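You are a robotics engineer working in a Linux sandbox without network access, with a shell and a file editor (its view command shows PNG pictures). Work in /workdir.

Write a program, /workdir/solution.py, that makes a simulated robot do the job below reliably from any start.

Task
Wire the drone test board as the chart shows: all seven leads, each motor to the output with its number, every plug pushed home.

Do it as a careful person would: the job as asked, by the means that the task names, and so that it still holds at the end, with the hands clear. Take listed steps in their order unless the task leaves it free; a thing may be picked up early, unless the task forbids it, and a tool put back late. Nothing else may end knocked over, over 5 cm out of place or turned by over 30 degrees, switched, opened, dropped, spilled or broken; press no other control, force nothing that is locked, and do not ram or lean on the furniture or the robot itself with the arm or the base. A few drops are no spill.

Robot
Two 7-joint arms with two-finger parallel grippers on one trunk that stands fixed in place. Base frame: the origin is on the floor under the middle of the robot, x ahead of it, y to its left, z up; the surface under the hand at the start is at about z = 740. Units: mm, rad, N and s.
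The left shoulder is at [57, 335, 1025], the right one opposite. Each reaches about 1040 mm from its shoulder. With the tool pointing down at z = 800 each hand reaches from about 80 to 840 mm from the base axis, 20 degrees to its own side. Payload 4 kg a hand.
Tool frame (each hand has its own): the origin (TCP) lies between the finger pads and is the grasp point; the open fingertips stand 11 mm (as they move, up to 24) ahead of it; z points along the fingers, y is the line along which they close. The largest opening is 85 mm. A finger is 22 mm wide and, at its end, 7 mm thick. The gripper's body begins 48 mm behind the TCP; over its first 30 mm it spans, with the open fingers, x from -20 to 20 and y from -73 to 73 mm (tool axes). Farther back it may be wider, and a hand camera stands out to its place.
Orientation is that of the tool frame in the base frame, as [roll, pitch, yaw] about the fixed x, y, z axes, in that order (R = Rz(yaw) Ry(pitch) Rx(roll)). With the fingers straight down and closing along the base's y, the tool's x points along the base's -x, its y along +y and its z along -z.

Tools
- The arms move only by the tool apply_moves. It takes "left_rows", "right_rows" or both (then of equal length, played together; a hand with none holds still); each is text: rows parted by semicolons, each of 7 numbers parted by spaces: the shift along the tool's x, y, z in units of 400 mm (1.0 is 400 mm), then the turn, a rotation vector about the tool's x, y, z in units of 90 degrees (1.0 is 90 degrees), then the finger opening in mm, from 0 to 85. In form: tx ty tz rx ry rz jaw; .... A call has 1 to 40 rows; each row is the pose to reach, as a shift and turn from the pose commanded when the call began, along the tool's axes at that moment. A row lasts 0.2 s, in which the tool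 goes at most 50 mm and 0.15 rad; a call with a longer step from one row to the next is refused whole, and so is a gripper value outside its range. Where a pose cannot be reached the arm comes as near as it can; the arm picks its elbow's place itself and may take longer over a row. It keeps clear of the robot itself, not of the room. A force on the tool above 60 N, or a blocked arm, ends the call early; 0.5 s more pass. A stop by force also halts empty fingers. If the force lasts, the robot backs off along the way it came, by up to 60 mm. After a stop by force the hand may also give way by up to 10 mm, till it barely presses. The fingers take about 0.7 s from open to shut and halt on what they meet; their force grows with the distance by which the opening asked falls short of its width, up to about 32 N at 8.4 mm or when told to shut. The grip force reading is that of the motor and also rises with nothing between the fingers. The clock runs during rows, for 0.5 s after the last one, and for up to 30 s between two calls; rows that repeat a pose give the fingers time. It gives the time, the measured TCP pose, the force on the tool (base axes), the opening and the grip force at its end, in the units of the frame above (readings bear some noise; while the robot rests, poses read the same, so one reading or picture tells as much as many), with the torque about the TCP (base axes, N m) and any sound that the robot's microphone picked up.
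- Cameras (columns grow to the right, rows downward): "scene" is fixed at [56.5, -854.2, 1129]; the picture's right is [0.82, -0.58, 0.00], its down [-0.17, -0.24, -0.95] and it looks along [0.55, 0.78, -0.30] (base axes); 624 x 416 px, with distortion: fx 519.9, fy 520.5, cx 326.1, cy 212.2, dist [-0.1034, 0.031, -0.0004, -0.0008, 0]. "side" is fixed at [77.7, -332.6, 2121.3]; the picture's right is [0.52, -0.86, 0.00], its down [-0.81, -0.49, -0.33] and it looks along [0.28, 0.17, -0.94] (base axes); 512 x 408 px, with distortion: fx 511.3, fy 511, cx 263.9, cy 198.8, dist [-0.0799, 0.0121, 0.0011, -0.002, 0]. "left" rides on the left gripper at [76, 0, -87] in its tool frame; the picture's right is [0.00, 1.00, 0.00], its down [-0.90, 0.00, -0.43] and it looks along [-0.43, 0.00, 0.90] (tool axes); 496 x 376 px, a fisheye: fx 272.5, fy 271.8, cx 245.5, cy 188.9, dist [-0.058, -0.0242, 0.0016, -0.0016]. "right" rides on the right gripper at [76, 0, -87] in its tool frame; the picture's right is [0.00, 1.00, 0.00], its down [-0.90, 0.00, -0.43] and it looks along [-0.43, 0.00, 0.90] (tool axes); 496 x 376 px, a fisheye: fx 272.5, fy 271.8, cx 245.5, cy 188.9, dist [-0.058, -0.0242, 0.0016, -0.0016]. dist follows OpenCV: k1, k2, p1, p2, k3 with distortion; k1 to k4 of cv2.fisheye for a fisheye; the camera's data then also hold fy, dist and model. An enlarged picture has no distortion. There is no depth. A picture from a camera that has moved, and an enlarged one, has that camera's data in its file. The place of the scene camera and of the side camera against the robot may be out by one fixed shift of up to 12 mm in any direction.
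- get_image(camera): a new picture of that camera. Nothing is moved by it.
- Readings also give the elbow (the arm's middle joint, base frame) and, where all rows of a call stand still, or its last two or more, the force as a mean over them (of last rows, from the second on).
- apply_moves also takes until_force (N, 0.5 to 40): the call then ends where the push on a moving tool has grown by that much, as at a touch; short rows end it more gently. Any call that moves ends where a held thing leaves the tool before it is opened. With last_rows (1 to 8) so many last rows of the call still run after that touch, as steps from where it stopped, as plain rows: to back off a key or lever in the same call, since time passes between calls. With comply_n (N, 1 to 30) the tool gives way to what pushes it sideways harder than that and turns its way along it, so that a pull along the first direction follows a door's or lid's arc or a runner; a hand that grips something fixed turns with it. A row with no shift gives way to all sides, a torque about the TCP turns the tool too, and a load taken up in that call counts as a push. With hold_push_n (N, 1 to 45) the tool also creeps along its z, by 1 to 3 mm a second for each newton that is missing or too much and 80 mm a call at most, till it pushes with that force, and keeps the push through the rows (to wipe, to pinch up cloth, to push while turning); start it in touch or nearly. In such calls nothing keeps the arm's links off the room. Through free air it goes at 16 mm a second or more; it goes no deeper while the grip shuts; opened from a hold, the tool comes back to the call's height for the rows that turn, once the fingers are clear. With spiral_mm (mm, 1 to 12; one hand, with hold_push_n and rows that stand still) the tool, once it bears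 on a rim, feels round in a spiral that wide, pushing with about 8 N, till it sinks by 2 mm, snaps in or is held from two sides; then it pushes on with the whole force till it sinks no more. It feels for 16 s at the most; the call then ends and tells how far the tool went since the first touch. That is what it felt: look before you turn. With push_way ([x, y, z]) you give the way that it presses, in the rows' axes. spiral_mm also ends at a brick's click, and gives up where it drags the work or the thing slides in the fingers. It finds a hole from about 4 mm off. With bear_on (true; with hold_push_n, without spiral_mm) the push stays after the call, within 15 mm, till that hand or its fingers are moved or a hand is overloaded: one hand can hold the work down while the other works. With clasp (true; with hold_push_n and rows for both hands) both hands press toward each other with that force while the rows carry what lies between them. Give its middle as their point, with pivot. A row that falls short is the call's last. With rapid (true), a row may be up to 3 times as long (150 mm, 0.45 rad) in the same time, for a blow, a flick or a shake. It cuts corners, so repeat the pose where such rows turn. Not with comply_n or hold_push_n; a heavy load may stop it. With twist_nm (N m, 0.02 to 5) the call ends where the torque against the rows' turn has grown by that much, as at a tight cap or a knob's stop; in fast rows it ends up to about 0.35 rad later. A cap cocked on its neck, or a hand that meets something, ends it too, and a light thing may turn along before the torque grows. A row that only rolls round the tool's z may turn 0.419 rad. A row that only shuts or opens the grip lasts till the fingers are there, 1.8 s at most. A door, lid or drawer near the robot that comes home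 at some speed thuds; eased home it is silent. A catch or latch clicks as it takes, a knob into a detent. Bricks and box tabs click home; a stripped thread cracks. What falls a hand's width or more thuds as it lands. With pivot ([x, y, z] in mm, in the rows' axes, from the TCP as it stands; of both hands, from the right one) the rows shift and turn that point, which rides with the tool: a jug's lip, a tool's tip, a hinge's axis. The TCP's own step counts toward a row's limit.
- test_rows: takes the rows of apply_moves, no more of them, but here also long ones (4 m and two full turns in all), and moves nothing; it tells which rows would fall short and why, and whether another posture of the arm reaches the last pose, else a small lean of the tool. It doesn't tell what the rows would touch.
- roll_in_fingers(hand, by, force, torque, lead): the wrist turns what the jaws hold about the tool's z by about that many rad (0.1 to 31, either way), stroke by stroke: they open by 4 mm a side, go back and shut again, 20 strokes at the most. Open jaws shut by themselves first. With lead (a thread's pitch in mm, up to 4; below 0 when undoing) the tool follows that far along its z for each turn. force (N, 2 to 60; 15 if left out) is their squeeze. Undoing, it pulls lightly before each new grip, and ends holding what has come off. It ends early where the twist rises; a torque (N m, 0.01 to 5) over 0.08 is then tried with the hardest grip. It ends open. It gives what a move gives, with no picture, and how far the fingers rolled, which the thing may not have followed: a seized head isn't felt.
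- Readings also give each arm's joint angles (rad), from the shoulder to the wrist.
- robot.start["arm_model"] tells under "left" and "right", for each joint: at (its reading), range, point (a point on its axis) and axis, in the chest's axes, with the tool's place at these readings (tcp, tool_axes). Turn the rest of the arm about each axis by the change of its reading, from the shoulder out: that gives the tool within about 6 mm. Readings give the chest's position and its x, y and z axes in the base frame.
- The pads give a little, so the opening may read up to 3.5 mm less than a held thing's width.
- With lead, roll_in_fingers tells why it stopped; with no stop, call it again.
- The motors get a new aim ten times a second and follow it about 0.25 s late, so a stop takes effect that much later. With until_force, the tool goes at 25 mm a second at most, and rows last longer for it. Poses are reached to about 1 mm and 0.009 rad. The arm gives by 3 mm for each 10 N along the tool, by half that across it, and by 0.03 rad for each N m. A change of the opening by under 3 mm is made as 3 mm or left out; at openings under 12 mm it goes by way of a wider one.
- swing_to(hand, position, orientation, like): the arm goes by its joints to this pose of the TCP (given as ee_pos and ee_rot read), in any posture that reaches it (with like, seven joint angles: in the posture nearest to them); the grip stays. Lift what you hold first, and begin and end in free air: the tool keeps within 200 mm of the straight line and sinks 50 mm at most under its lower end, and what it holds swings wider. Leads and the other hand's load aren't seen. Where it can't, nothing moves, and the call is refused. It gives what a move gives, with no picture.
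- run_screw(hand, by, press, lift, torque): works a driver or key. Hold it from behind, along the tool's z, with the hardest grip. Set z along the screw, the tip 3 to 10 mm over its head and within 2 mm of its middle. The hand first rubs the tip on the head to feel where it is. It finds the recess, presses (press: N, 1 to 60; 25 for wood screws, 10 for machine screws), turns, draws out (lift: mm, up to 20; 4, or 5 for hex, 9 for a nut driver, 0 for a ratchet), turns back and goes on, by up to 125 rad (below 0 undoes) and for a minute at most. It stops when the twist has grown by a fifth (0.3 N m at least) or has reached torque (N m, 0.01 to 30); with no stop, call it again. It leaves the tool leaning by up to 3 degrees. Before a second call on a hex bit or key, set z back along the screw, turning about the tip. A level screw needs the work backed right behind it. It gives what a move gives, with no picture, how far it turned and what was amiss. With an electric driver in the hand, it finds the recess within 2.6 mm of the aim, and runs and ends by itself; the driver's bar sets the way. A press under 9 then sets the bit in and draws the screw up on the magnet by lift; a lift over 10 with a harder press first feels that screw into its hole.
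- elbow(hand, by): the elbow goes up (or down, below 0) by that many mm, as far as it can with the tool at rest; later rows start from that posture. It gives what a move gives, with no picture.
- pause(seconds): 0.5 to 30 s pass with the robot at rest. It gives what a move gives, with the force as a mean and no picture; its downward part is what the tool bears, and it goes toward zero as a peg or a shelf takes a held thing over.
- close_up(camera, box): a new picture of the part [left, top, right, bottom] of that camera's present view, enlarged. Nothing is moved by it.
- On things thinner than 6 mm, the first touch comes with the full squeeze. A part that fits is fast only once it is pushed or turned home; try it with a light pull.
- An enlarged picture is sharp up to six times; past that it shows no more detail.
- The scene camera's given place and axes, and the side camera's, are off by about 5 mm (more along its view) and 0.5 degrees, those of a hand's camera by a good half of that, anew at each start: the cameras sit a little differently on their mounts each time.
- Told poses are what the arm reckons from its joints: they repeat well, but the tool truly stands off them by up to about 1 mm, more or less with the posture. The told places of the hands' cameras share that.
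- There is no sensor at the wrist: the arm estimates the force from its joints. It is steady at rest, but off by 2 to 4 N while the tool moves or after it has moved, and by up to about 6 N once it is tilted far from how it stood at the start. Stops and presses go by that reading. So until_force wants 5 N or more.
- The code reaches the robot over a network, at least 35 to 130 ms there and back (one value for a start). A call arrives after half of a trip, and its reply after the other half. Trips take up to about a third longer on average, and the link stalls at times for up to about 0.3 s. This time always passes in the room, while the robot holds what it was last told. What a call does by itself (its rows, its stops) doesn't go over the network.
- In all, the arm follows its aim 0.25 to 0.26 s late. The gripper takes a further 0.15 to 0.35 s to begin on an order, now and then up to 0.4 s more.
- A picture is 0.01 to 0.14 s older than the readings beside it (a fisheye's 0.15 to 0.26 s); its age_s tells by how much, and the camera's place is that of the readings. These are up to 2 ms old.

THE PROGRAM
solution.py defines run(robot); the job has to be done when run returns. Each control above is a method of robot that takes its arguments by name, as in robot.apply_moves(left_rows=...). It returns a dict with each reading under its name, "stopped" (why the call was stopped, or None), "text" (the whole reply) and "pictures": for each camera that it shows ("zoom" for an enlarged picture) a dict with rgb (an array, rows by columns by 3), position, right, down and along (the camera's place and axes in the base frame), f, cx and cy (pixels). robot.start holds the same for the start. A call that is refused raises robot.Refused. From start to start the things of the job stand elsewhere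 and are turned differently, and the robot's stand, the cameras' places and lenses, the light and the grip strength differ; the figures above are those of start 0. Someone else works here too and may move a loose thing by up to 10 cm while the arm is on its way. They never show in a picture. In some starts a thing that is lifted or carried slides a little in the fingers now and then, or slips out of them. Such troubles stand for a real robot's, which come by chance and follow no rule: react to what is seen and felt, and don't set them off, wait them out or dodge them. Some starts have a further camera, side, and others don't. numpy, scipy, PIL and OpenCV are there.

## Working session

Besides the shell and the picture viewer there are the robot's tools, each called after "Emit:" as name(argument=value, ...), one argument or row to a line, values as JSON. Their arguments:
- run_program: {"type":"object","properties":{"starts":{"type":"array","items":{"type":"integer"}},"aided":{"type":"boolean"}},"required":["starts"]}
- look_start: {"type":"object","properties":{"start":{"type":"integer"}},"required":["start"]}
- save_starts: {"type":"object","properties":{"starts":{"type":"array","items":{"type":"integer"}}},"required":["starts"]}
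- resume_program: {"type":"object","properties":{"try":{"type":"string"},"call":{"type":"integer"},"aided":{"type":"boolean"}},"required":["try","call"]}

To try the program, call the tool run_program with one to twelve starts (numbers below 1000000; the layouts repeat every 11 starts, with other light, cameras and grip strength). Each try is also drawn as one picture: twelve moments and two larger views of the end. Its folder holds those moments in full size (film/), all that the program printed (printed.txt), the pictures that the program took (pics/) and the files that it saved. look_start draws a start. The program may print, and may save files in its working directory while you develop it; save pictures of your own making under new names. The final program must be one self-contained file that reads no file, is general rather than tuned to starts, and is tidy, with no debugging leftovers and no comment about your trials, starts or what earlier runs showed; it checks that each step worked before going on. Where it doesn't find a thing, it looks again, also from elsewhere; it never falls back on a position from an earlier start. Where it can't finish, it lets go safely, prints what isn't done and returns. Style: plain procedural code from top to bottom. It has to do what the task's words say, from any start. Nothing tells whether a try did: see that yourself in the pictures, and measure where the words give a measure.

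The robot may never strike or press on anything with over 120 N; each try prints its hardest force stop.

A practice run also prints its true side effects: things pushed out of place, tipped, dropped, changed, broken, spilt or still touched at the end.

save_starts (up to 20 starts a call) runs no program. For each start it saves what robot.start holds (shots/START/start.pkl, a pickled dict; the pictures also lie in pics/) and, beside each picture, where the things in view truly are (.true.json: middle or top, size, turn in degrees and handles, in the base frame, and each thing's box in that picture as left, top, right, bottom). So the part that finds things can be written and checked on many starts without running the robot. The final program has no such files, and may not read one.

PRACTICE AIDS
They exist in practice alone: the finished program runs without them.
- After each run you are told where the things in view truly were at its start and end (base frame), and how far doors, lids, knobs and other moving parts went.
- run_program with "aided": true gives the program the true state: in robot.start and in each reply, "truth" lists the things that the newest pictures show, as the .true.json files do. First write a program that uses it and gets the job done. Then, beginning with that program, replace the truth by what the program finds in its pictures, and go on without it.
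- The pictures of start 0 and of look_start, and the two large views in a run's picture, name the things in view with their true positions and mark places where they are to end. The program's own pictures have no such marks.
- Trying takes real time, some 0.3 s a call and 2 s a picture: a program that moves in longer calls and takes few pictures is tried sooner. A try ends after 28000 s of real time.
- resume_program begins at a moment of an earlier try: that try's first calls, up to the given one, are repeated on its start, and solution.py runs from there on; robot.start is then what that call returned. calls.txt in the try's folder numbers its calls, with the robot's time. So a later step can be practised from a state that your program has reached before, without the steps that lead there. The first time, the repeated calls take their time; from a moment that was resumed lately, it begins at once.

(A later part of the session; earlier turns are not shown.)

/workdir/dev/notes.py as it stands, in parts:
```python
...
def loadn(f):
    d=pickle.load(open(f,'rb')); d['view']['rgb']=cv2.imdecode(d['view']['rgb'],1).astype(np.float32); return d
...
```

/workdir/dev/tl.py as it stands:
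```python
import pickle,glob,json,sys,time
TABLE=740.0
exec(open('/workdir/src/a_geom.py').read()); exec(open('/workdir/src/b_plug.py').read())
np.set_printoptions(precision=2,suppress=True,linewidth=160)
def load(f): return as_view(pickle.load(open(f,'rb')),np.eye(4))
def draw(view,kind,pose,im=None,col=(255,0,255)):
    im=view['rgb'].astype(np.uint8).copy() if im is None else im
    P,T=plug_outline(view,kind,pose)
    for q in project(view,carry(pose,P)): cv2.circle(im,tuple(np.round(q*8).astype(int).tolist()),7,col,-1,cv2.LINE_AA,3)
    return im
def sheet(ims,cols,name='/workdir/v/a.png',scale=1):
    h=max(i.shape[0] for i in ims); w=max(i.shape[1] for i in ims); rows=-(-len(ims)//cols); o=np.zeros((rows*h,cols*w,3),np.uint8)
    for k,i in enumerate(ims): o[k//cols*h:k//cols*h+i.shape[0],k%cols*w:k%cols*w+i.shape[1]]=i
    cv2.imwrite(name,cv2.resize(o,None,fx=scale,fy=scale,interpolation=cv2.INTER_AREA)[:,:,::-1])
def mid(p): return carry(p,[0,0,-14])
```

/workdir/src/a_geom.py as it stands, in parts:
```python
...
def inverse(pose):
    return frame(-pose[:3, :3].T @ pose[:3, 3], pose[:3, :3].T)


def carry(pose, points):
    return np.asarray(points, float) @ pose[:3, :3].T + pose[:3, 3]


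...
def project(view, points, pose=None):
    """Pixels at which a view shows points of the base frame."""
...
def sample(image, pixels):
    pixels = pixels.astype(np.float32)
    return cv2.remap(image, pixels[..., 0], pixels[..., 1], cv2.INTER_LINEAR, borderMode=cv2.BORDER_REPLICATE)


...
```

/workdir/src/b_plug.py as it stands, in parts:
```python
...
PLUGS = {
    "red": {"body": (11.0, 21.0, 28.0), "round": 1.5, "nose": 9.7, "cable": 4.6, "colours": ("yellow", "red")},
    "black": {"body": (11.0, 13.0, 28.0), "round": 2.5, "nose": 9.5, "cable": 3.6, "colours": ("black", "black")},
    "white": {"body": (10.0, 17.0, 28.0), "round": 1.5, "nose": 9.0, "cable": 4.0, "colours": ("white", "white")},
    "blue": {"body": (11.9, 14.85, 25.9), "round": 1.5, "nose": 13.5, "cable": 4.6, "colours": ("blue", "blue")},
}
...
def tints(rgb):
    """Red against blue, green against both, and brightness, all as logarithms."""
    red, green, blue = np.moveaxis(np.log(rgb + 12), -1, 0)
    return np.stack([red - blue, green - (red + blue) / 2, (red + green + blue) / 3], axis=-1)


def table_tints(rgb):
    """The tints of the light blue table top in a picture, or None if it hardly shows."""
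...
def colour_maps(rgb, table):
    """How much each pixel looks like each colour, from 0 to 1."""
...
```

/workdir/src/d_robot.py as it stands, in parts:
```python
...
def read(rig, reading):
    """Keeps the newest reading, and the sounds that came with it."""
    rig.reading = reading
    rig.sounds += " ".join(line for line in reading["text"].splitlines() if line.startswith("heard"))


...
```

Emit:
run_program(
  starts=[127,128,129,130,131,132,133,134,135,136],
)

```text
start 127: the program ran to its end; ended at 1228 s after 718 calls; force stops 0; side effects: none; picture: runs/038_start127/film.png
truly, at the start (base frame, mm): red power lead middle [645.0, 238.0, 743.0]; yellow power plug middle [505.0, 204.0, 745.0], turned -73.0 degrees; yellow power plug middle [787.0, 257.0, 745.0], turned -86.0 degrees; red power lead middle [557.0, -303.0, 743.0]; yellow power plug middle [413.0, -304.0, 745.0], turned -90.0 degrees; yellow power plug middle [701.0, -302.0, 745.0], turned -90.0 degrees; red power lead middle [576.0, 240.0, 746.0]; yellow power plug middle [433.0, 253.0, 745.0], turned -90.0 degrees; yellow power plug middle [715.0, 205.0, 746.0], turned -109.0 degrees; red power lead middle [675.0, -353.0, 743.0]; yellow power plug middle [532.0, -340.0, 745.0], turned -95.0 degrees; yellow power plug middle [818.0, -367.0, 745.0], turned -95.0 degrees; black barrel lead middle [656.0, 306.0, 743.0]; black barrel plug middle [516.0, 273.0, 745.0], turned -77.0 degrees; black barrel plug middle [796.0, 338.0, 745.0], turned -77.0 degrees; blue network lead middle [680.0, -419.0, 744.0]
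truly, at the end (base frame, mm): red power lead middle [603.0, 55.0, 811.0]; yellow power plug middle [551.0, 78.0, 789.0], turned 90.0 degrees; yellow power plug middle [615.0, 6.0, 789.0], turned 90.0 degrees; red power lead middle [689.0, -146.0, 850.0]; yellow power plug middle [659.0, -178.0, 789.0], turned 90.0 degrees; yellow power plug middle [659.0, -106.0, 789.0], turned 90.0 degrees; red power lead middle [692.0, 50.0, 844.0]; yellow power plug middle [659.0, 78.0, 789.0], turned 90.0 degrees; yellow power plug middle [659.0, 6.0, 789.0], turned 90.0 degrees; red power lead middle [588.0, -138.0, 865.0]; yellow power plug middle [551.0, -178.0, 789.0], turned 90.0 degrees; yellow power plug middle [615.0, -106.0, 789.0], turned 90.0 degrees; black barrel lead middle [604.0, -51.0, 866.0]; black barrel plug middle [553.0, -50.0, 789.0], turned 90.0 degrees; black barrel plug middle [637.0, -50.0, 789.0], turned 90.0 degrees; blue network lead middle [588.0, 34.0, 865.0]
OUT 1 to MOTOR 1: stopped in row 8 (right hand): the held thing left the tool
OUT 3 to MOTOR 3: stopped in row 12 (left hand): the held thing left the tool
OUT 2 to MOTOR 2: stopped in row 11 (left hand): the held thing left the tool
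All seven leads are plugged in.

start 128: the program ran to its end; ended at 1076 s after 664 calls; force stops 0; side effects: none; picture: runs/038_start128/film.png
truly, at the start (base frame, mm): red power lead middle [632.0, 177.0, 743.0]; yellow power plug middle [488.0, 174.0, 745.0], turned -84.0 degrees; yellow power plug middle [775.0, 163.0, 745.0], turned -98.0 degrees; red power lead middle [659.0, -321.0, 743.0]; yellow power plug middle [521.0, -281.0, 745.0], turned -103.0 degrees; yellow power plug middle [798.0, -360.0, 745.0], turned -102.0 degrees; red power lead middle [597.0, 213.0, 743.0]; yellow power plug middle [453.0, 215.0, 745.0], turned -91.0 degrees; yellow power plug middle [741.0, 210.0, 745.0], turned -91.0 degrees; red power lead middle [646.0, -339.0, 746.0]; yellow power plug middle [510.0, -383.0, 745.0], turned -78.0 degrees; yellow power plug middle [770.0, -268.0, 746.0], turned -53.0 degrees; black barrel lead middle [666.0, 318.0, 743.0]; black barrel plug middle [526.0, 287.0, 745.0], turned -75.0 degrees; black barrel plug middle [807.0, 348.0, 745.0], turned -78.0 degrees; blue network lead middle [629.0, -439.0, 744.0]
truly, at the end (base frame, mm): red power lead middle [594.0, 41.0, 863.0]; yellow power plug middle [551.0, 78.0, 789.0], turned 90.0 degrees; yellow power plug middle [615.0, 6.0, 789.0], turned 90.0 degrees; red power lead middle [667.0, -139.0, 867.0]; yellow power plug middle [659.0, -178.0, 789.0], turned 90.0 degrees; yellow power plug middle [659.0, -106.0, 789.0], turned 90.0 degrees; red power lead middle [588.0, -138.0, 858.0]; yellow power plug middle [615.0, -106.0, 789.0], turned 90.0 degrees; yellow power plug middle [551.0, -178.0, 789.0], turned 90.0 degrees; red power lead middle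 [662.0, 47.0, 867.0]; yellow power plug middle [659.0, 6.0, 789.0], turned 90.0 degrees; yellow power plug middle [659.0, 78.0, 789.0], turned 90.0 degrees; black barrel lead middle [603.0, -52.0, 866.0]; black barrel plug middle [553.0, -50.0, 789.0], turned 90.0 degrees; black barrel plug middle [637.0, -50.0, 789.0], turned 90.0 degrees; blue network lead middle [582.0, 37.0, 866.0]
All seven leads are plugged in.

start 129: the program ran to its end; ended at 1226 s after 728 calls; force stops 0; side effects: none; picture: runs/038_start129/film.png
truly, at the start (base frame, mm): red power lead middle [668.0, 195.0, 745.0]; yellow power plug middle [525.0, 203.0, 746.0], turned -99.0 degrees; yellow power plug middle [812.0, 198.0, 745.0], turned -89.0 degrees; red power lead middle [593.0, -276.0, 744.0]; yellow power plug middle [451.0, -254.0, 745.0], turned -99.0 degrees; yellow power plug middle [736.0, -294.0, 748.0], turned -97.0 degrees; red power lead middle [593.0, 201.0, 743.0]; yellow power plug middle [457.0, 156.0, 745.0], turned -78.0 degrees; yellow power plug middle [727.0, 255.0, 745.0], turned -70.0 degrees; red power lead middle [671.0, -299.0, 743.0]; yellow power plug middle [528.0, -290.0, 745.0], turned -88.0 degrees; yellow power plug middle [812.0, -329.0, 745.0], turned -105.0 degrees; black barrel lead middle [650.0, 347.0, 743.0]; black barrel plug middle [511.0, 383.0, 745.0], turned -106.0 degrees; black barrel plug middle [788.0, 305.0, 745.0], turned -111.0 degrees; blue network lead middle [636.0, -388.0, 744.0]
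truly, at the end (base frame, mm): red power lead middle [586.0, -141.0, 852.0]; yellow power plug middle [615.0, -106.0, 789.0], turned 90.0 degrees; yellow power plug middle [551.0, -178.0, 789.0], turned 90.0 degrees; red power lead middle [614.0, 52.0, 818.0]; yellow power plug middle [615.0, 6.0, 789.0], turned 90.0 degrees; yellow power plug middle [551.0, 78.0, 789.0], turned 90.0 degrees; red power lead middle [672.0, 42.0, 865.0]; yellow power plug middle [659.0, 78.0, 789.0], turned 90.0 degrees; yellow power plug middle [659.0, 6.0, 789.0], turned 90.0 degrees; red power lead middle [671.0, -144.0, 866.0]; yellow power plug middle [659.0, -178.0, 789.0], turned 90.0 degrees; yellow power plug middle [659.0, -106.0, 789.0], turned 90.0 degrees; black barrel lead middle [604.0, -55.0, 866.0]; black barrel plug middle [553.0, -50.0, 789.0], turned 90.0 degrees; black barrel plug middle [637.0, -50.0, 789.0], turned 90.0 degrees; blue network lead middle [579.0, 43.0, 856.0]
OUT 2 to MOTOR 2: stopped in row 15 (left hand): the held thing left the tool
LAN to SCANNER: stopped in row 10 (left hand): the held thing left the tool
LAN to SCANNER: stopped in row 8 (right hand): the held thing left the tool
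All seven leads are plugged in.

start 130: the program ran to its end; ended at 1060 s after 626 calls; force stops 0; side effects: none; picture: runs/038_start130/film.png
truly, at the start (base frame, mm): red power lead middle [564.0, 193.0, 743.0]; yellow power plug middle [420.0, 203.0, 745.0], turned -94.0 degrees; yellow power plug middle [708.0, 184.0, 745.0], turned -94.0 degrees; red power lead middle [644.0, -325.0, 743.0]; yellow power plug middle [500.0, -309.0, 745.0], turned -96.0 degrees; yellow power plug middle [787.0, -342.0, 745.0], turned -96.0 degrees; red power lead middle [634.0, 213.0, 743.0]; yellow power plug middle [490.0, 218.0, 745.0], turned -92.0 degrees; yellow power plug middle [777.0, 208.0, 745.0], turned -92.0 degrees; red power lead middle [581.0, -350.0, 743.0]; yellow power plug middle [437.0, -348.0, 745.0], turned -91.0 degrees; yellow power plug middle [725.0, -352.0, 745.0], turned -91.0 degrees; black barrel lead middle [697.0, 292.0, 743.0]; black barrel plug middle [553.0, 293.0, 745.0], turned -90.0 degrees; black barrel plug middle [840.0, 291.0, 745.0], turned -90.0 degrees; blue network lead middle [647.0, -425.0, 744.0]
truly, at the end (base frame, mm): red power lead middle [588.0, -143.0, 860.0]; yellow power plug middle [615.0, -106.0, 789.0], turned 90.0 degrees; yellow power plug middle [551.0, -178.0, 789.0], turned 90.0 degrees; red power lead middle [663.0, 47.0, 867.0]; yellow power plug middle [659.0, 6.0, 789.0], turned 90.0 degrees; yellow power plug middle [659.0, 78.0, 789.0], turned 90.0 degrees; red power lead middle [634.0, 213.0, 743.0]; yellow power plug middle [490.0, 218.0, 745.0], turned -92.0 degrees; yellow power plug middle [777.0, 208.0, 745.0], turned -92.0 degrees; red power lead middle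 [669.0, -142.0, 866.0]; yellow power plug middle [659.0, -178.0, 789.0], turned 90.0 degrees; yellow power plug middle [659.0, -106.0, 789.0], turned 90.0 degrees; black barrel lead middle [605.0, -51.0, 866.0]; black barrel plug middle [553.0, -50.0, 789.0], turned 90.0 degrees; black barrel plug middle [637.0, -50.0, 789.0], turned 90.0 degrees; blue network lead middle [583.0, 32.0, 865.0]
OUT 2 to MOTOR 2: no red lead is to be seen
OUT 2 to MOTOR 2: no red lead is to be seen
OUT 2 to MOTOR 2: no red lead is to be seen
OUT 2 to MOTOR 2: no red lead is to be seen
Not done: OUT 2 to MOTOR 2

start 131: the program ran to its end; ended at 987 s after 631 calls; force stops 0; side effects: none; picture: runs/038_start131/film.png
truly, at the start (base frame, mm): red power lead middle [558.0, 186.0, 743.0]; yellow power plug middle [415.0, 165.0, 745.0], turned -82.0 degrees; yellow power plug middle [700.0, 207.0, 745.0], turned -82.0 degrees; red power lead middle [571.0, -273.0, 743.0]; yellow power plug middle [428.0, -263.0, 745.0], turned -94.0 degrees; yellow power plug middle [715.0, -283.0, 745.0], turned -94.0 degrees; red power lead middle [625.0, 241.0, 743.0]; yellow power plug middle [481.0, 246.0, 745.0], turned -92.0 degrees; yellow power plug middle [769.0, 235.0, 745.0], turned -92.0 degrees; red power lead middle [631.0, -328.0, 745.0]; yellow power plug middle [493.0, -371.0, 745.0], turned -71.0 degrees; yellow power plug middle [770.0, -293.0, 745.0], turned -78.0 degrees; black barrel lead middle [582.0, 291.0, 743.0]; black barrel plug middle [438.0, 289.0, 745.0], turned -89.0 degrees; black barrel plug middle [725.0, 294.0, 745.0], turned -89.0 degrees; blue network lead middle [629.0, -333.0, 744.0]
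truly, at the end (base frame, mm): red power lead middle [674.0, 47.0, 864.0]; yellow power plug middle [659.0, 78.0, 789.0], turned 90.0 degrees; yellow power plug middle [659.0, 6.0, 789.0], turned 90.0 degrees; red power lead middle [564.0, 41.0, 846.0]; yellow power plug middle [615.0, 6.0, 789.0], turned 90.0 degrees; yellow power plug middle [551.0, 78.0, 789.0], turned 90.0 degrees; red power lead middle [668.0, -144.0, 866.0]; yellow power plug middle [659.0, -106.0, 789.0], turned 90.0 degrees; yellow power plug middle [659.0, -178.0, 789.0], turned 90.0 degrees; red power lead middle [586.0, -137.0, 865.0]; yellow power plug middle [551.0, -178.0, 789.0], turned 90.0 degrees; yellow power plug middle [615.0, -106.0, 789.0], turned 90.0 degrees; black barrel lead middle [603.0, -52.0, 866.0]; black barrel plug middle [553.0, -50.0, 789.0], turned 90.0 degrees; black barrel plug middle [637.0, -50.0, 789.0], turned 91.0 degrees; blue network lead middle [583.0, 34.0, 865.0]
All seven leads are plugged in.

start 132: the program ran to its end; ended at 1477 s after 871 calls; force stops 0; side effects: none; picture: runs/038_start132/film.png
truly, at the start (base frame, mm): red power lead middle [605.0, 208.0, 745.0]; yellow power plug middle [461.0, 210.0, 745.0], turned -92.0 degrees; yellow power plug middle [749.0, 210.0, 746.0], turned -89.0 degrees; red power lead middle [558.0, -275.0, 743.0]; yellow power plug middle [414.0, -281.0, 745.0], turned -88.0 degrees; yellow power plug middle [702.0, -269.0, 745.0], turned -88.0 degrees; red power lead middle [666.0, 209.0, 743.0]; yellow power plug middle [533.0, 262.0, 745.0], turned -111.0 degrees; yellow power plug middle [799.0, 154.0, 745.0], turned -112.0 degrees; red power lead middle [583.0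, -324.0, 743.0]; yellow power plug middle [439.0, -327.0, 745.0], turned -89.0 degrees; yellow power plug middle [727.0, -322.0, 745.0], turned -89.0 degrees; black barrel lead middle [611.0, 283.0, 743.0]; black barrel plug middle [467.0, 290.0, 745.0], turned -92.0 degrees; black barrel plug middle [755.0, 277.0, 745.0], turned -92.0 degrees; blue network lead middle [625.0, -417.0, 744.0]
truly, at the end (base frame, mm): red power lead middle [586.0, -141.0, 856.0]; yellow power plug middle [615.0, -106.0, 789.0], turned 90.0 degrees; yellow power plug middle [551.0, -178.0, 789.0], turned 90.0 degrees; red power lead middle [567.0, 45.0, 851.0]; yellow power plug middle [615.0, 6.0, 789.0], turned 90.0 degrees; yellow power plug middle [551.0, 78.0, 789.0], turned 90.0 degrees; red power lead middle [668.0, -144.0, 866.0]; yellow power plug middle [659.0, -106.0, 789.0], turned 90.0 degrees; yellow power plug middle [659.0, -178.0, 789.0], turned 90.0 degrees; red power lead middle [665.0, 42.0, 867.0]; yellow power plug middle [659.0, 6.0, 789.0], turned 90.0 degrees; yellow power plug middle [659.0, 78.0, 789.0], turned 90.0 degrees; black barrel lead middle [612.0, -32.0, 810.0]; black barrel plug middle [553.0, -50.0, 789.0], turned 90.0 degrees; black barrel plug middle [637.0, -50.0, 789.0], turned 90.0 degrees; blue network lead middle [583.0, 39.0, 862.0]
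hub 12 V to computer 12 V: the plug has slid in the fingers
USB to CAMERA: the plug has slid in the fingers
LAN to SCANNER: stopped in row 26 (left hand): the arm was blocked
LAN to SCANNER: stopped in row 24 (left hand): the arm was blocked
LAN to SCANNER: stopped in row 24 (left hand): the arm was blocked
All seven leads are plugged in.

start 133: the program ran to its end; ended at 1110 s after 665 calls; force stops 0; side effects: none; picture: runs/038_start133/film.png
truly, at the start (base frame, mm): red power lead middle [601.0, 167.0, 743.0]; yellow power plug middle [457.0, 182.0, 745.0], turned -96.0 degrees; yellow power plug middle [744.0, 153.0, 745.0], turned -96.0 degrees; red power lead middle [692.0, -321.0, 746.0]; yellow power plug middle [549.0, -303.0, 746.0], turned -98.0 degrees; yellow power plug middle [835.0, -332.0, 745.0], turned -92.0 degrees; red power lead middle [602.0, 245.0, 743.0]; yellow power plug middle [458.0, 252.0, 745.0], turned -93.0 degrees; yellow power plug middle [746.0, 238.0, 745.0], turned -93.0 degrees; red power lead middle [658.0, -321.0, 743.0]; yellow power plug middle [521.0, -364.0, 745.0], turned -78.0 degrees; yellow power plug middle [791.0, -265.0, 745.0], turned -67.0 degrees; black barrel lead middle [679.0, 307.0, 743.0]; black barrel plug middle [535.0, 317.0, 745.0], turned -94.0 degrees; black barrel plug middle [822.0, 298.0, 745.0], turned -94.0 degrees; blue network lead middle [587.0, -395.0, 744.0]
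truly, at the end (base frame, mm): red power lead middle [595.0, 42.0, 863.0]; yellow power plug middle [551.0, 78.0, 789.0], turned 90.0 degrees; yellow power plug middle [615.0, 6.0, 789.0], turned 90.0 degrees; red power lead middle [672.0, 43.0, 864.0]; yellow power plug middle [659.0, 6.0, 789.0], turned 90.0 degrees; yellow power plug middle [659.0, 78.0, 789.0], turned 90.0 degrees; red power lead middle [595.0, -138.0, 849.0]; yellow power plug middle [615.0, -106.0, 789.0], turned 90.0 degrees; yellow power plug middle [551.0, -178.0, 789.0], turned 90.0 degrees; red power lead middle [667.0, -140.0, 867.0]; yellow power plug middle [659.0, -178.0, 789.0], turned 90.0 degrees; yellow power plug middle [659.0, -106.0, 789.0], turned 90.0 degrees; black barrel lead middle [604.0, -53.0, 866.0]; black barrel plug middle [553.0, -50.0, 789.0], turned 90.0 degrees; black barrel plug middle [637.0, -50.0, 789.0], turned 91.0 degrees; blue network lead middle [586.0, 35.0, 865.0]
OUT 3 to MOTOR 3: a plug has slid in the fingers
All seven leads are plugged in.

start 134: the program ran to its end; ended at 1067 s after 657 calls; force stops 0; side effects: none; picture: runs/038_start134/film.png
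truly, at the start (base frame, mm): red power lead middle [577.0, 186.0, 743.0]; yellow power plug middle [434.0, 168.0, 745.0], turned -83.0 degrees; yellow power plug middle [720.0, 204.0, 745.0], turned -83.0 degrees; red power lead middle [665.0, -270.0, 743.0]; yellow power plug middle [521.0, -272.0, 745.0], turned -89.0 degrees; yellow power plug middle [809.0, -269.0, 745.0], turned -89.0 degrees; red power lead middle [682.0, 261.0, 743.0]; yellow power plug middle [538.0, 253.0, 745.0], turned -87.0 degrees; yellow power plug middle [826.0, 268.0, 745.0], turned -87.0 degrees; red power lead middle [697.0, -349.0, 743.0]; yellow power plug middle [554.0, -368.0, 745.0], turned -83.0 degrees; yellow power plug middle [840.0, -331.0, 745.0], turned -83.0 degrees; black barrel lead middle [573.0, 342.0, 743.0]; black barrel plug middle [439.0, 392.0, 745.0], turned -108.0 degrees; black barrel plug middle [708.0, 293.0, 745.0], turned -107.0 degrees; blue network lead middle [594.0, -316.0, 744.0]
truly, at the end (base frame, mm): red power lead middle [591.0, 41.0, 864.0]; yellow power plug middle [550.0, 79.0, 790.0], turned 90.0 degrees; yellow power plug middle [615.0, 6.0, 789.0], turned 90.0 degrees; red power lead middle [666.0, 41.0, 867.0]; yellow power plug middle [659.0, 6.0, 789.0], turned 90.0 degrees; yellow power plug middle [659.0, 78.0, 789.0], turned 90.0 degrees; red power lead middle [668.0, -145.0, 865.0]; yellow power plug middle [659.0, -106.0, 789.0], turned 90.0 degrees; yellow power plug middle [659.0, -178.0, 789.0], turned 90.0 degrees; red power lead middle [588.0, -140.0, 866.0]; yellow power plug middle [551.0, -178.0, 789.0], turned 90.0 degrees; yellow power plug middle [615.0, -106.0, 789.0], turned 90.0 degrees; black barrel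 lead middle [617.0, -29.0, 819.0]; black barrel plug middle [553.0, -50.0, 789.0], turned 90.0 degrees; black barrel plug middle [637.0, -50.0, 789.0], turned 90.0 degrees; blue network lead middle [583.0, 36.0, 866.0]
hub 12 V to computer 12 V: stopped in row 8 (right hand): the held thing left the tool
All seven leads are plugged in.

start 135: the program ran to its end; ended at 1043 s after 627 calls; force stops 0; side effects: none; picture: runs/038_start135/film.png
truly, at the start (base frame, mm): red power lead middle [655.0, 216.0, 743.0]; yellow power plug middle [516.0, 180.0, 745.0], turned -75.0 degrees; yellow power plug middle [795.0, 253.0, 745.0], turned -75.0 degrees; red power lead middle [578.0, -279.0, 743.0]; yellow power plug middle [435.0, -296.0, 745.0], turned -83.0 degrees; yellow power plug middle [721.0, -261.0, 745.0], turned -83.0 degrees; red power lead middle [665.0, 286.0, 744.0]; yellow power plug middle [525.0, 253.0, 746.0], turned -74.0 degrees; yellow power plug middle [806.0, 315.0, 745.0], turned -78.0 degrees; red power lead middle [548.0, -342.0, 743.0]; yellow power plug middle [405.0, -356.0, 745.0], turned -84.0 degrees; yellow power plug middle [691.0, -328.0, 745.0], turned -84.0 degrees; black barrel lead middle [569.0, 219.0, 743.0]; black barrel plug middle [425.0, 221.0, 745.0], turned -91.0 degrees; black barrel plug middle [712.0, 214.0, 746.0], turned -95.0 degrees; blue network lead middle [680.0, -396.0, 744.0]
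truly, at the end (base frame, mm): red power lead middle [673.0, -138.0, 864.0]; yellow power plug middle [659.0, -106.0, 789.0], turned 90.0 degrees; yellow power plug middle [659.0, -178.0, 789.0], turned 90.0 degrees; red power lead middle [570.0, 41.0, 862.0]; yellow power plug middle [615.0, 6.0, 789.0], turned 90.0 degrees; yellow power plug middle [551.0, 78.0, 789.0], turned 90.0 degrees; red power lead middle [671.0, 43.0, 865.0]; yellow power plug middle [659.0, 78.0, 789.0], turned 90.0 degrees; yellow power plug middle [659.0, 6.0, 789.0], turned 90.0 degrees; red power lead middle [587.0, -137.0, 865.0]; yellow power plug middle [551.0, -178.0, 789.0], turned 90.0 degrees; yellow power plug middle [615.0, -106.0, 789.0], turned 90.0 degrees; black barrel lead middle [604.0, -51.0, 866.0]; black barrel plug middle [553.0, -50.0, 789.0], turned 89.0 degrees; black barrel plug middle [637.0, -50.0, 789.0], turned 90.0 degrees; blue network lead middle [583.0, 33.0, 865.0]
All seven leads are plugged in.

start 136: the program ran to its end; ended at 1012 s after 624 calls; force stops 0; side effects: none; picture: runs/038_start136/film.png
truly, at the start (base frame, mm): red power lead middle [548.0, 176.0, 743.0]; yellow power plug middle [404.0, 186.0, 745.0], turned -94.0 degrees; yellow power plug middle [691.0, 166.0, 745.0], turned -94.0 degrees; red power lead middle [646.0, -308.0, 743.0]; yellow power plug middle [507.0, -269.0, 745.0], turned -106.0 degrees; yellow power plug middle [784.0, -347.0, 745.0], turned -106.0 degrees; red power lead middle [567.0, 237.0, 743.0]; yellow power plug middle [423.0, 230.0, 745.0], turned -87.0 degrees; yellow power plug middle [711.0, 244.0, 745.0], turned -87.0 degrees; red power lead middle [554.0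, -345.0, 743.0]; yellow power plug middle [410.0, -345.0, 745.0], turned -90.0 degrees; yellow power plug middle [698.0, -345.0, 745.0], turned -90.0 degrees; black barrel lead middle [567.0, 288.0, 743.0]; black barrel plug middle [423.0, 285.0, 745.0], turned -89.0 degrees; black barrel plug middle [711.0, 290.0, 745.0], turned -89.0 degrees; blue network lead middle [674.0, -434.0, 744.0]
truly, at the end (base frame, mm): red power lead middle [586.0, -142.0, 853.0]; yellow power plug middle [615.0, -106.0, 789.0], turned 90.0 degrees; yellow power plug middle [551.0, -178.0, 789.0], turned 90.0 degrees; red power lead middle [569.0, 43.0, 849.0]; yellow power plug middle [615.0, 6.0, 789.0], turned 90.0 degrees; yellow power plug middle [551.0, 78.0, 789.0], turned 90.0 degrees; red power lead middle [673.0, 43.0, 865.0]; yellow power plug middle [659.0, 78.0, 789.0], turned 90.0 degrees; yellow power plug middle [659.0, 6.0, 789.0], turned 90.0 degrees; red power lead middle [667.0, -140.0, 867.0]; yellow power plug middle [659.0, -178.0, 789.0], turned 90.0 degrees; yellow power plug middle [659.0, -106.0, 789.0], turned 90.0 degrees; black barrel lead middle [604.0, -52.0, 866.0]; black barrel plug middle [553.0, -50.0, 789.0], turned 89.0 degrees; black barrel plug middle [637.0, -50.0, 789.0], turned 91.0 degrees; blue network lead middle [583.0, 33.0, 865.0]
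All seven leads are plugged in.
```

```bash
cd /workdir; grep -n "survey\|lying\|TROUBLE\|seated\| room " runs/038_start130/log.txt | cut -c1-260 | head -70
```

```text
20:n001 t=57.0 c=22 survey None found=[(0.27, 776.0, 209.0)]
21:n002 t=57.0 c=23 survey None found=[(0.51, 436.0, -346.0), (0.42, 500.0, -306.0), (0.38, 723.0, -351.0), (0.3, 785.0, -343.0)]
24:n003 t=61.9 c=26 lying red at [ 438.  -346.5  745.8] axis [-1.    0.01  0.08] yaw -1 merits=[1.   1.   1.   0.28 0.3  0.41] edge=False band=-0.98
25:t=61.9 c=26 room crowded=0.0 shift=(0, 0)
94:t=172.3 c=86 seated OUT 1 
117:t=189.9 c=99 seated MOTOR 1 
119:n020 t=192.6 c=101 survey None found=[(0.16, 775.0, 209.0)]
120:n021 t=192.6 c=102 survey None found=[(0.42, 501.0, -306.0), (0.3, 786.0, -343.0)]
123:n022 t=197.1 c=105 lying red at [ 501.8 -308.1  745.3] axis [-0.99  0.11  0.06] yaw -6 merits=[0.85 0.91 0.93 0.38 0.36 0.49] edge=False band=-1.0
124:t=197.1 c=105 room crowded=0.0 shift=(0, 0)
193:t=315.1 c=168 seated OUT 3 
216:t=332.7 c=181 seated MOTOR 3 
218:n040 t=334.2 c=183 survey None found=[(0.23, 550.0, 293.0), (0.23, 653.0, 460.0), (0.18, 655.0, 170.0), (0.17, 352.0, 599.0), (0.17, 698.0, 461.0), (0.15, 674.0, 508.0)]
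219:n041 t=334.2 c=184 survey None found=[(0.25, 661.0, -459.0), (0.22, 675.0, -452.0), (0.21, 597.0, -184.0), (0.17, 688.0, -499.0), (0.16, 711.0, -454.0)]
222:n042 t=339.0 c=187 lying black at [554.4 294.4 743.9] axis [-1.    0.01 -0.01] yaw -1 merits=[1.18 1.18 1.17 1.   1.   1.  ] edge=False band=-0.01
223:t=339.0 c=187 room crowded=0.0 shift=(0, 0)
287:t=443.9 c=244 seated hub 12 V 
308:t=461.7 c=256 seated computer 12 V 
310:n059 t=463.7 c=258 survey None found=[(0.26, 776.0, 209.0), (0.17, 702.0, 33.0)]
311:n060 t=463.7 c=259 survey None found=[]
314:n061 t=470.4 c=262 lying red at [777.  209.3 745.5] axis [ 1.   -0.04 -0.01] yaw -182 merits=[1.19 1.19 1.19 0.38 0.39 0.41] edge=False band=1.02
315:t=470.4 c=262 room crowded=0.01 shift=(0, 0)
318:n062 t=475.7 c=265 survey None found=[(0.38, 420.0, 203.0), (0.22, 704.0, 186.0), (0.19, 717.0, 66.0)]
319:n063 t=475.7 c=266 survey None found=[(0.2, 721.0, -183.0), (0.2, 722.0, -97.0)]
322:n064 t=481.4 c=269 lying red at [421.6 203.8 745.8] axis [-1.    0.06  0.08] yaw -3 merits=[0.89 0.9  0.9  0.28 0.26 0.47] edge=False band=-1.05
323:t=481.4 c=269 room crowded=0.0 shift=(0, 0)
391:t=591.8 c=328 seated OUT 4 
412:t=608.1 c=340 seated MOTOR 4 
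414:n081 t=610.1 c=342 survey None found=[(0.18, 704.0, 33.0)]
415:n082 t=610.1 c=343 survey None found=[(0.16, 571.0, -155.0)]
417:n083 t=613.8 c=345 survey None found=[(0.2, 718.0, 65.0), (0.16, 719.0, -21.0)]
418:n084 t=613.8 c=346 survey None found=[(0.19, 587.0, -185.0), (0.18, 721.0, -185.0), (0.16, 722.0, -97.0)]
420:n085 t=617.7 c=348 survey None found=[]
421:n086 t=617.7 c=349 survey None found=[(0.19, 681.0, -150.0), (0.17, 686.0, -60.0)]
423:n087 t=621.4 c=351 survey None found=[]
424:n088 t=621.4 c=352 survey None found=[]
426:n089 t=624.9 c=354 survey None found=[(0.26, 768.0, 211.0), (0.21, 700.0, 37.0)]
427:n090 t=624.9 c=355 survey None found=[]
430:n091 t=632.2 c=358 lying red at [777.  209.4 744.9] axis [ 1.   -0.04 -0.01] yaw -182 merits=[1.13 1.13 1.13 0.36 0.4  0.42] edge=False band=1.03
431:t=632.2 c=358 room crowded=0.0 shift=(0, 0)
434:n092 t=637.3 c=361 survey None found=[(0.2, 715.0, 67.0), (0.17, 716.0, -20.0)]
435:n093 t=637.3 c=362 survey None found=[(0.18, 716.0, -181.0), (0.17, 720.0, -97.0)]
437:n094 t=641.1 c=364 survey None found=[(0.16, 679.0, 41.0)]
438:n095 t=641.1 c=365 survey None found=[(0.16, 678.0, -151.0)]
440:n096 t=644.8 c=367 survey None found=[(0.17, 484.0, 228.0)]
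441:n097 t=644.8 c=368 survey None found=[]
442:t=644.8 c=368 TROUBLE no red lead is to be seen grip={'left': None, 'right': None} stuck=3
449:n098 t=655.8 c=375 survey None found=[(0.24, 775.0, 209.0), (0.18, 703.0, 32.0)]
450:n099 t=655.8 c=376 survey None found=[(0.15, 570.0, -156.0)]
453:n100 t=661.5 c=379 lying red at [776.9 209.3 745.4] axis [ 1.   -0.04 -0.01] yaw -182 merits=[1.13 1.13 1.12 0.39 0.4  0.45] edge=False band=1.03
454:t=661.5 c=379 room crowded=0.0 shift=(0, 0)
457:n101 t=666.6 c=382 survey None found=[(0.2, 718.0, 66.0), (0.16, 717.0, -19.0)]
458:n102 t=666.6 c=383 survey None found=[(0.21, 586.0, -184.0), (0.18, 721.0, -184.0), (0.16, 721.0, -97.0)]
460:n103 t=670.7 c=385 survey None found=[]
461:n104 t=670.7 c=386 survey None found=[(0.2, 681.0, -150.0), (0.16, 686.0, -60.0)]
463:n105 t=674.2 c=388 survey None found=[]
464:n106 t=674.2 c=389 survey None found=[]
466:n107 t=677.6 c=391 survey None found=[(0.21, 701.0, 37.0), (0.19, 768.0, 212.0)]
467:n108 t=677.6 c=392 survey None found=[]
469:n109 t=681.1 c=394 survey None found=[(0.2, 715.0, 67.0), (0.15, 715.0, -18.0)]
470:n110 t=681.1 c=395 survey None found=[(0.18, 717.0, -180.0), (0.16, 719.0, -96.0)]
472:n111 t=684.9 c=397 survey None found=[(0.16, 680.0, 40.0)]
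473:n112 t=684.9 c=398 survey None found=[(0.15, 678.0, -154.0), (0.15, 686.0, -57.0)]
475:n113 t=688.5 c=400 survey None found=[]
476:n114 t=688.5 c=401 survey None found=[]
477:t=688.5 c=401 TROUBLE no red lead is to be seen grip={'left': None, 'right': None} stuck=7
485:n115 t=701.0 c=409 survey None found=[(0.54, 403.0, 353.0), (0.54, 693.0, 390.0), (0.22, 530.0, 147.0), (0.19, 772.0, 149.0), (0.17, 355.0, 304.0), (0.17, 522.0, 68.0), (0.17, 522.0, 112.0), (0.17, 352.0, 235.0), (0.16, 671.0, 210.0), (0.16, 687.0, 210.0)]
486:n116 t=701.0 c=410 survey None found=[(0.25, 684.0, -245.0), (0.23, 760.0, -253.0), (0.22, 529.0, -245.0), (0.18, 691.0, -215.0), (0.18, 591.0, -245.0), (0.17, 631.0, -245.0), (0.17, 349.0, -242.0), (0.16, 523.0, -137.0), (0.16, 524.0, -215.0), (0.15, 354.
489:n117 t=706.0 c=413 lying white at [407.6 355.6 744.6] axis [-0.99 -0.12  0.06] yaw 7 merits=[1.19 1.19 1.19 0.43 0.46 0.46] edge=False band=-0.01
490:t=706.0 c=413 room crowded=0.0 shift=(0, 0)
```

```bash
cd /workdir; cat dev/notes.py | head -40; python3 dev/notes.py 3 0.85 038_130:1,2,81,83,85,87
```

```text
exec(open('/workdir/dev/tl.py').read()); exec(open('/workdir/src/c_board.py').read())
def loadn(f):
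    d=pickle.load(open(f,'rb')); d['view']['rgb']=cv2.imdecode(d['view']['rgb'],1).astype(np.float32); return d
def picture(f):
    d=loadn(f); v=d['view']; im=v['rgb'].astype(np.uint8).copy()
    if d['pose'] is not None:
        if d['kind'] in PLUGS: draw(v,d['kind'],d['pose'],im)
        else:
            for q in project(v,carry(d['pose'],socket_outlines([d['kind']])[0])): cv2.circle(im,tuple(np.round(q*8).astype(int).tolist()),7,(0,255,255),-1,cv2.LINE_AA,3)
    cv2.putText(im,f.split('/')[-2][:3]+f.split('/')[-2][9:]+' '+f.split('/')[-1][:-4],(4,18),0,0.6,(255,0,0),2); return im
if __name__=='__main__':
    cols,scale=int(sys.argv[1]),float(sys.argv[2]); F=[]
    for a in sys.argv[3:]:
        run,ns=a.split(':'); run=run.replace('_','_start')
        for n in ns.split(','): F+=glob.glob('/workdir/runs/%s/n%03d_*.pkl'%(run,int(n)))
    sheet([picture(f) for f in F],cols,scale=scale)
```

View /workdir/v/a.png

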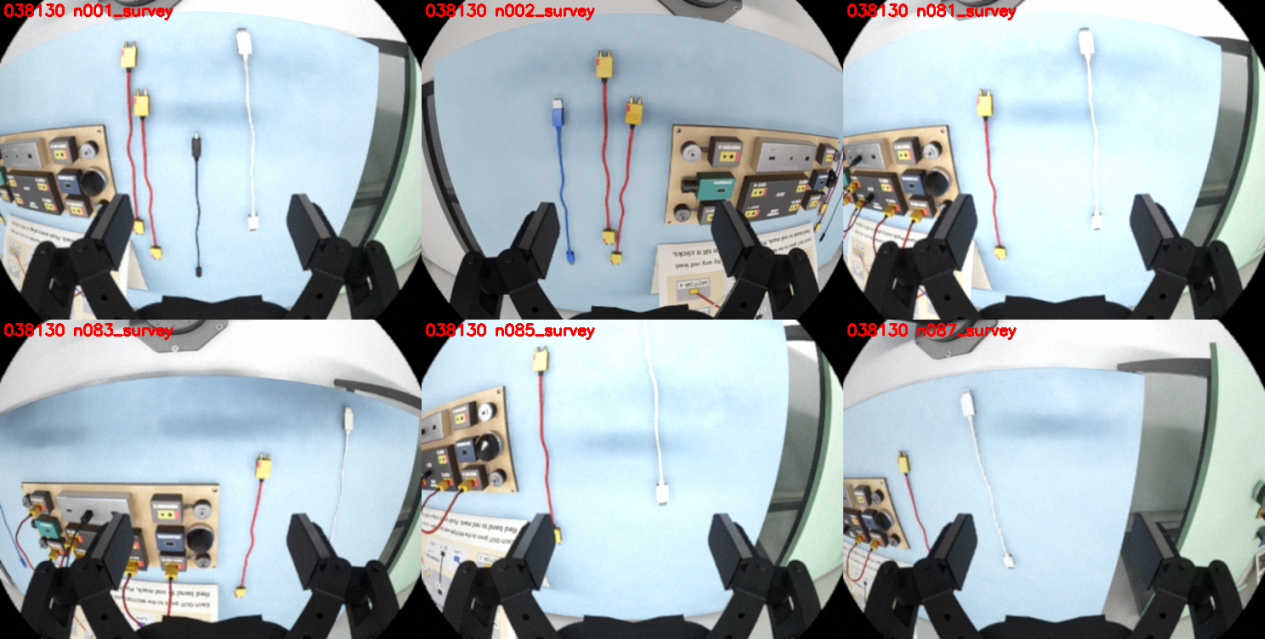

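```bash
cd /workdir; cat dev/tl.py | head -30; cat > dev/tint.py <<'E'
exec(open('/workdir/dev/notes.py').read().split("if __name__")[0])
import re
np.set_printoptions(precision=2,suppress=True,linewidth=200)
def body_px(d):
    v=d['view']; kind=d['kind']; pose=d['pose']; t,w,l=PLUGS[kind]['body']
    eye=carry(inverse(pose),v['pose'][:3,3])
    a,b=np.meshgrid(np.linspace(-0.3,0.3,7),np.linspace(-0.85,-0.45,7))
    if abs(eye[0])>abs(eye[1]): P=np.dstack([0*a+np.sign(eye[0])*t/2,a*w,b*l])
    else: P=np.dstack([a*t,0*a+np.sign(eye[1])*w/2,b*l])
    return np.median(sample(v['rgb'],project(v,carry(pose,P))).reshape(-1,3),axis=0)
want=sys.argv[1]
for run in sys.argv[2:]:
    out={}
    for f in sorted(glob.glob(run+'/n*_lying.pkl')):
        d=loadn(f)
        if d['pose'] is None or d['kind']!=want or max(d['kw']['merits'])<0.8: continue
        hand='L' if d['view']['pose'][1,3]>-50 else 'R'
        out.setdefault(hand,(body_px(d),table_tints(d['view']['rgb']),np.median(d['view']['rgb'].reshape(-1,3),axis=0),max(d['kw']['merits'])))
    for h,(px,tt,tab,m) in out.items():
        t=tints(px)-tt; print(run[5:8]+run[14:],h,px.round(),tab.round(),'w-g %.2f g %.2f b %.2f | table %s merit %.2f'%(t[0]-max(-tt[0],.16),t[1],t[2],tt,m))
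E
python3 dev/tint.py red runs/036_* runs/037_* runs/038_* | sort -k12 | awk '{print}' | cut -c1-140
```

```text
import pickle,glob,json,sys,time
TABLE=740.0
exec(open('/workdir/src/a_geom.py').read()); exec(open('/workdir/src/b_plug.py').read())
np.set_printoptions(precision=2,suppress=True,linewidth=160)
def load(f): return as_view(pickle.load(open(f,'rb')),np.eye(4))
def draw(view,kind,pose,im=None,col=(255,0,255)):
    im=view['rgb'].astype(np.uint8).copy() if im is None else im
    P,T=plug_outline(view,kind,pose)
    for q in project(view,carry(pose,P)): cv2.circle(im,tuple(np.round(q*8).astype(int).tolist()),7,col,-1,cv2.LINE_AA,3)
    return im
def sheet(ims,cols,name='/workdir/v/a.png',scale=1):
    h=max(i.shape[0] for i in ims); w=max(i.shape[1] for i in ims); rows=-(-len(ims)//cols); o=np.zeros((rows*h,cols*w,3),np.uint8)
    for k,i in enumerate(ims): o[k//cols*h:k//cols*h+i.shape[0],k%cols*w:k%cols*w+i.shape[1]]=i
    cv2.imwrite(name,cv2.resize(o,None,fx=scale,fy=scale,interpolation=cv2.INTER_AREA)[:,:,::-1])
def mid(p): return carry(p,[0,0,-14])
036120 L [148. 110.  31.] [105. 121. 136.] w-g 1.31 g 0.36 b -0.46 | table [-0.29  0.02  5.01] merit 0.98
038134 R [151. 110.  29.] [112. 125. 140.] w-g 1.39 g 0.38 b -0.52 | table [-0.28  0.02  5.06] merit 0.96
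038130 L [161. 124.  36.] [132. 152. 168.] w-g 1.28 g 0.38 b -0.56 | table [-0.27  0.02  5.2 ] merit 1.19
036117 L [142. 119.  35.] [101. 133. 164.] w-g 1.18 g 0.39 b -0.47 | table [-0.48  0.03  5.06] merit 1.01
038132 L [146. 116.  33.] [118. 142. 171.] w-g 1.25 g 0.39 b -0.55 | table [-0.37  0.01  5.12] merit 0.95
036113 L [154. 121.  33.] [108. 128. 148.] w-g 1.30 g 0.40 b -0.43 | table [-0.35  0.03  5.04] merit 0.90
036117 R [153. 118.  32.] [112. 135. 163.] w-g 1.32 g 0.40 b -0.45 | table [-0.37  0.02  5.04] merit 0.94
038131 L [147. 116.  33.] [104. 130. 160.] w-g 1.27 g 0.40 b -0.47 | table [-0.41  0.01  5.04] merit 0.98
038129 L [162. 120.  30.] [118. 135. 148.] w-g 1.42 g 0.40 b -0.49 | table [-0.24  0.03  5.08] merit 0.95
038132 R [190. 147.  43.] [146. 171. 197.] w-g 1.31 g 0.40 b -0.49 | table [-0.29  0.01  5.28] merit 1.04
036111 L [148. 118.  32.] [111. 139. 165.] w-g 1.29 g 0.40 b -0.52 | table [-0.37  0.03  5.1 ] merit 0.95
036114 R [156. 117.  30.] [122. 146. 164.] w-g 1.38 g 0.40 b -0.56 | table [-0.27  0.03  5.14] merit 1.01
036110 R [183. 135.  37.] [158. 175. 193.] w-g 1.38 g 0.40 b -0.57 | table [-0.21  0.01  5.29] merit 1.02
036115 R [147. 121.  34.] [122. 158. 189.] w-g 1.24 g 0.40 b -0.57 | table [-0.41  0.04  5.16] merit 0.96
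036110 L [188. 137.  38.] [159. 174. 195.] w-g 1.38 g 0.40 b -0.58 | table [-0.23  0.    5.32] merit 0.98
038128 L [220. 183.  57.] [140. 169. 192.] w-g 1.22 g 0.41 b -0.24 | table [-0.31  0.03  5.22] merit 1.13
038135 L [180. 144.  43.] [130. 154. 181.] w-g 1.26 g 0.41 b -0.44 | table [-0.36  0.01  5.21] merit 0.93
038127 R [154. 120.  32.] [114. 140. 162.] w-g 1.33 g 0.41 b -0.48 | table [-0.33  0.03  5.07] merit 0.99
037123 L [153. 126.  35.] [115. 150. 177.] w-g 1.27 g 0.41 b -0.49 | table [-0.4   0.05  5.11] merit 1.01
036112 L [167. 126.  33.] [127. 149. 171.] w-g 1.39 g 0.41 b -0.50 | table [-0.28  0.02  5.14] merit 0.98
036111 R [159. 125.  34.] [122. 151. 174.] w-g 1.32 g 0.41 b -0.50 | table [-0.35  0.03  5.13] merit 1.03
038127 L [173. 136.  36.] [129. 157. 179.] w-g 1.35 g 0.41 b -0.52 | table [-0.32  0.04  5.22] merit 0.99
037126 R [150. 109.  25.] [121. 138. 148.] w-g 1.47 g 0.41 b -0.54 | table [-0.2   0.03  5.04] merit 1.00
037126 L [146. 109.  26.] [119. 139. 153.] w-g 1.43 g 0.41 b -0.60 | table [-0.24  0.04  5.1 ] merit 0.99
036118 L [153. 121.  31.] [101. 126. 146.] w-g 1.35 g 0.42 b -0.40 | table [-0.35  0.04  4.98] merit 1.01
037123 R [157. 129.  35.] [109. 133. 158.] w-g 1.28 g 0.42 b -0.40 | table [-0.38  0.04  5.05] merit 0.96
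036113 R [174. 133.  36.] [125. 146. 166.] w-g 1.35 g 0.42 b -0.45 | table [-0.3   0.01  5.14] merit 0.92
038134 L [174. 126.  31.] [125. 144. 163.] w-g 1.47 g 0.42 b -0.46 | table [-0.25  0.01  5.09] merit 0.97
037122 L [154. 117.  30.] [108. 127. 148.] w-g 1.38 g 0.42 b -0.47 | table [-0.29  0.01  5.03] merit 0.98
038136 R [152. 113.  27.] [109. 126. 142.] w-g 1.43 g 0.42 b -0.48 | table [-0.24  0.02  5.01] merit 1.05
036119 L [153. 119.  31.] [112. 132. 150.] w-g 1.34 g 0.42 b -0.48 | table [-0.28  0.02  5.06] merit 1.00
036116 L [159. 120.  29.] [117. 138. 150.] w-g 1.42 g 0.42 b -0.50 | table [-0.24  0.04  5.08] merit 1.04
037125 R [137. 109.  27.] [108. 132. 150.] w-g 1.34 g 0.42 b -0.58 | table [-0.31  0.04  5.06] merit 0.99
038130 R [165. 126.  33.] [146. 168. 188.] w-g 1.38 g 0.42 b -0.60 | table [-0.23  0.02  5.23] merit 1.00
037125 L [254. 218.  66.] [162. 192. 213.] w-g 1.22 g 0.43 b -0.22 | table [-0.26  0.03  5.35] merit 1.09
037124 R [169. 133.  33.] [112. 137. 153.] w-g 1.38 g 0.43 b -0.40 | table [-0.33  0.04  5.06] merit 0.93
036112 R [162. 123.  31.] [113. 128. 147.] w-g 1.40 g 0.43 b -0.42 | table [-0.29  0.02  5.03] merit 0.97
038135 R [212. 154.  40.] [149. 162. 176.] w-g 1.46 g 0.43 b -0.44 | table [-0.19  0.    5.27] merit 0.91
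038131 R [177. 144.  41.] [128. 163. 200.] w-g 1.27 g 0.43 b -0.44 | table [-0.42  0.02  5.19] merit 0.96
036116 R [183. 138.  33.] [130. 150. 163.] w-g 1.46 g 0.43 b -0.46 | table [-0.22  0.03  5.16] merit 1.01
037121 R [165. 137.  38.] [127. 160. 192.] w-g 1.26 g 0.43 b -0.47 | table [-0.38  0.03  5.17] merit 0.97
037121 L [174. 140.  38.] [133. 159. 186.] w-g 1.30 g 0.43 b -0.50 | table [-0.33  0.02  5.22] merit 1.01
037122 R [199. 150.  39.] [144. 167. 189.] w-g 1.42 g 0.44 b -0.44 | table [-0.27  0.01  5.23] merit 1.02
036119 R [198. 155.  40.] [158. 183. 204.] w-g 1.39 g 0.44 b -0.49 | table [-0.24  0.03  5.3 ] merit 1.01
038128 R [157. 125.  31.] [125. 147. 168.] w-g 1.36 g 0.44 b -0.50 | table [-0.29  0.03  5.11] merit 0.95
038133 R [162. 123.  28.] [114. 136. 151.] w-g 1.48 g 0.45 b -0.44 | table [-0.28  0.03  5.03] merit 1.06
037124 L [138. 105.  27.] [ 93. 108. 120.] w-g 1.35 g 0.39 b -0.40 | table [-0.31  0.03  4.88] merit 0.92
038136 L [136. 106.  29.] [ 95. 114. 130.] w-g 1.28 g 0.39 b -0.48 | table [-0.34  0.03  4.98] merit 1.00
036114 L [125.  94.  23.] [ 87. 101. 110.] w-g 1.37 g 0.39 b -0.51 | table [-0.28  0.03  4.89] merit 0.95
036120 R [126.  95.  24.] [ 98. 118. 136.] w-g 1.35 g 0.39 b -0.52 | table [-0.3   0.03  4.91] merit 0.98
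036118 R [135. 106.  29.] [ 98. 116. 140.] w-g 1.28 g 0.40 b -0.46 | table [-0.4   0.02  4.95] merit 1.00
038129 R [131. 100.  25.] [ 99. 116. 132.] w-g 1.36 g 0.40 b -0.49 | table [-0.3   0.03  4.92] merit 1.00
036115 L [122.  98.  26.] [ 99. 126. 152.] w-g 1.26 g 0.40 b -0.61 | table [-0.41  0.03  5.02] merit 0.93
038133 L [142. 103.  21.] [ 96. 111. 118.] w-g 1.55 g 0.44 b -0.46 | table [-0.21  0.04  4.89] merit 0.96
```

```bash
cd /workdir; cat > dev/maps.py <<'E'
exec(open('/workdir/dev/notes.py').read().split("if __name__")[0])
ims=[]
for a in sys.argv[1:]:
    run,ns=a.split(':'); run=run.replace('_','_start')
    for n in ns.split(','):
        d=loadn(glob.glob('/workdir/runs/%s/n%03d_*.pkl'%(run,int(n)))[0]); v=d['view']; tt=table_tints(v['rgb']); m=colour_maps(v['rgb'],tt); print(tt)
        ims+=[v['rgb'].astype(np.uint8),(255*np.dstack([m['red'],m['yellow'],m['blue']])).astype(np.uint8),(255*np.dstack([m['white'],m['table'],m['black']])).astype(np.uint8)]
sheet(ims,3,scale=0.85)
E
python3 dev/maps.py 038_130:81,83,2; python3 - <<'E'
exec(open('/workdir/dev/notes.py').read().split("if __name__")[0])
d=loadn(glob.glob('/workdir/runs/038_start130/n081_*')[0]); v=d['view']; tt=table_tints(v['rgb'])
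q=project(v,np.array([490,218,751.])).round().astype(int); print(q)
for y in range(q[1]-12,q[1]+40,6): 
    px=v['rgb'][y,q[0]]; t=tints(px)-tt; print(y,px,t)
print(v['rgb'][q[1],q[0]-30:q[0]+30:4])
E
```

```text
[-0.12  0.05  5.54]
[-0.17  0.02  5.47]
[-0.16  0.02  5.3 ]
[164 124]
112 [157. 144. 101.] [ 0.52  0.07 -0.57]
118 [254. 253. 192.] [ 0.38  0.08 -0.05]
124 [255. 255. 184.] [ 0.43  0.11 -0.06]
130 [255. 255. 175.] [ 0.48  0.13 -0.07]
136 [196. 193. 144.] [ 0.41  0.08 -0.3 ]
142 [201. 209. 229.] [-0.   -0.07 -0.13]
148 [215. 229. 250.] [-0.02 -0.06 -0.05]
154 [224. 239. 251.] [ 0.01 -0.04 -0.02]
160 [227. 249. 255.] [ 0.01 -0.02  0.  ]
[[219. 246. 255.]
 [217. 244. 253.]
 [219. 248. 255.]
 [217. 244. 253.]
 [212. 239. 255.]
 [203. 227. 249.]
 [254. 247. 197.]
 [255. 255. 184.]
 [255. 255. 183.]
 [255. 255. 177.]
 [179. 167. 112.]
 [185. 209. 230.]
 [192. 221. 244.]
 [203. 232. 254.]
 [214. 243. 255.]]
```

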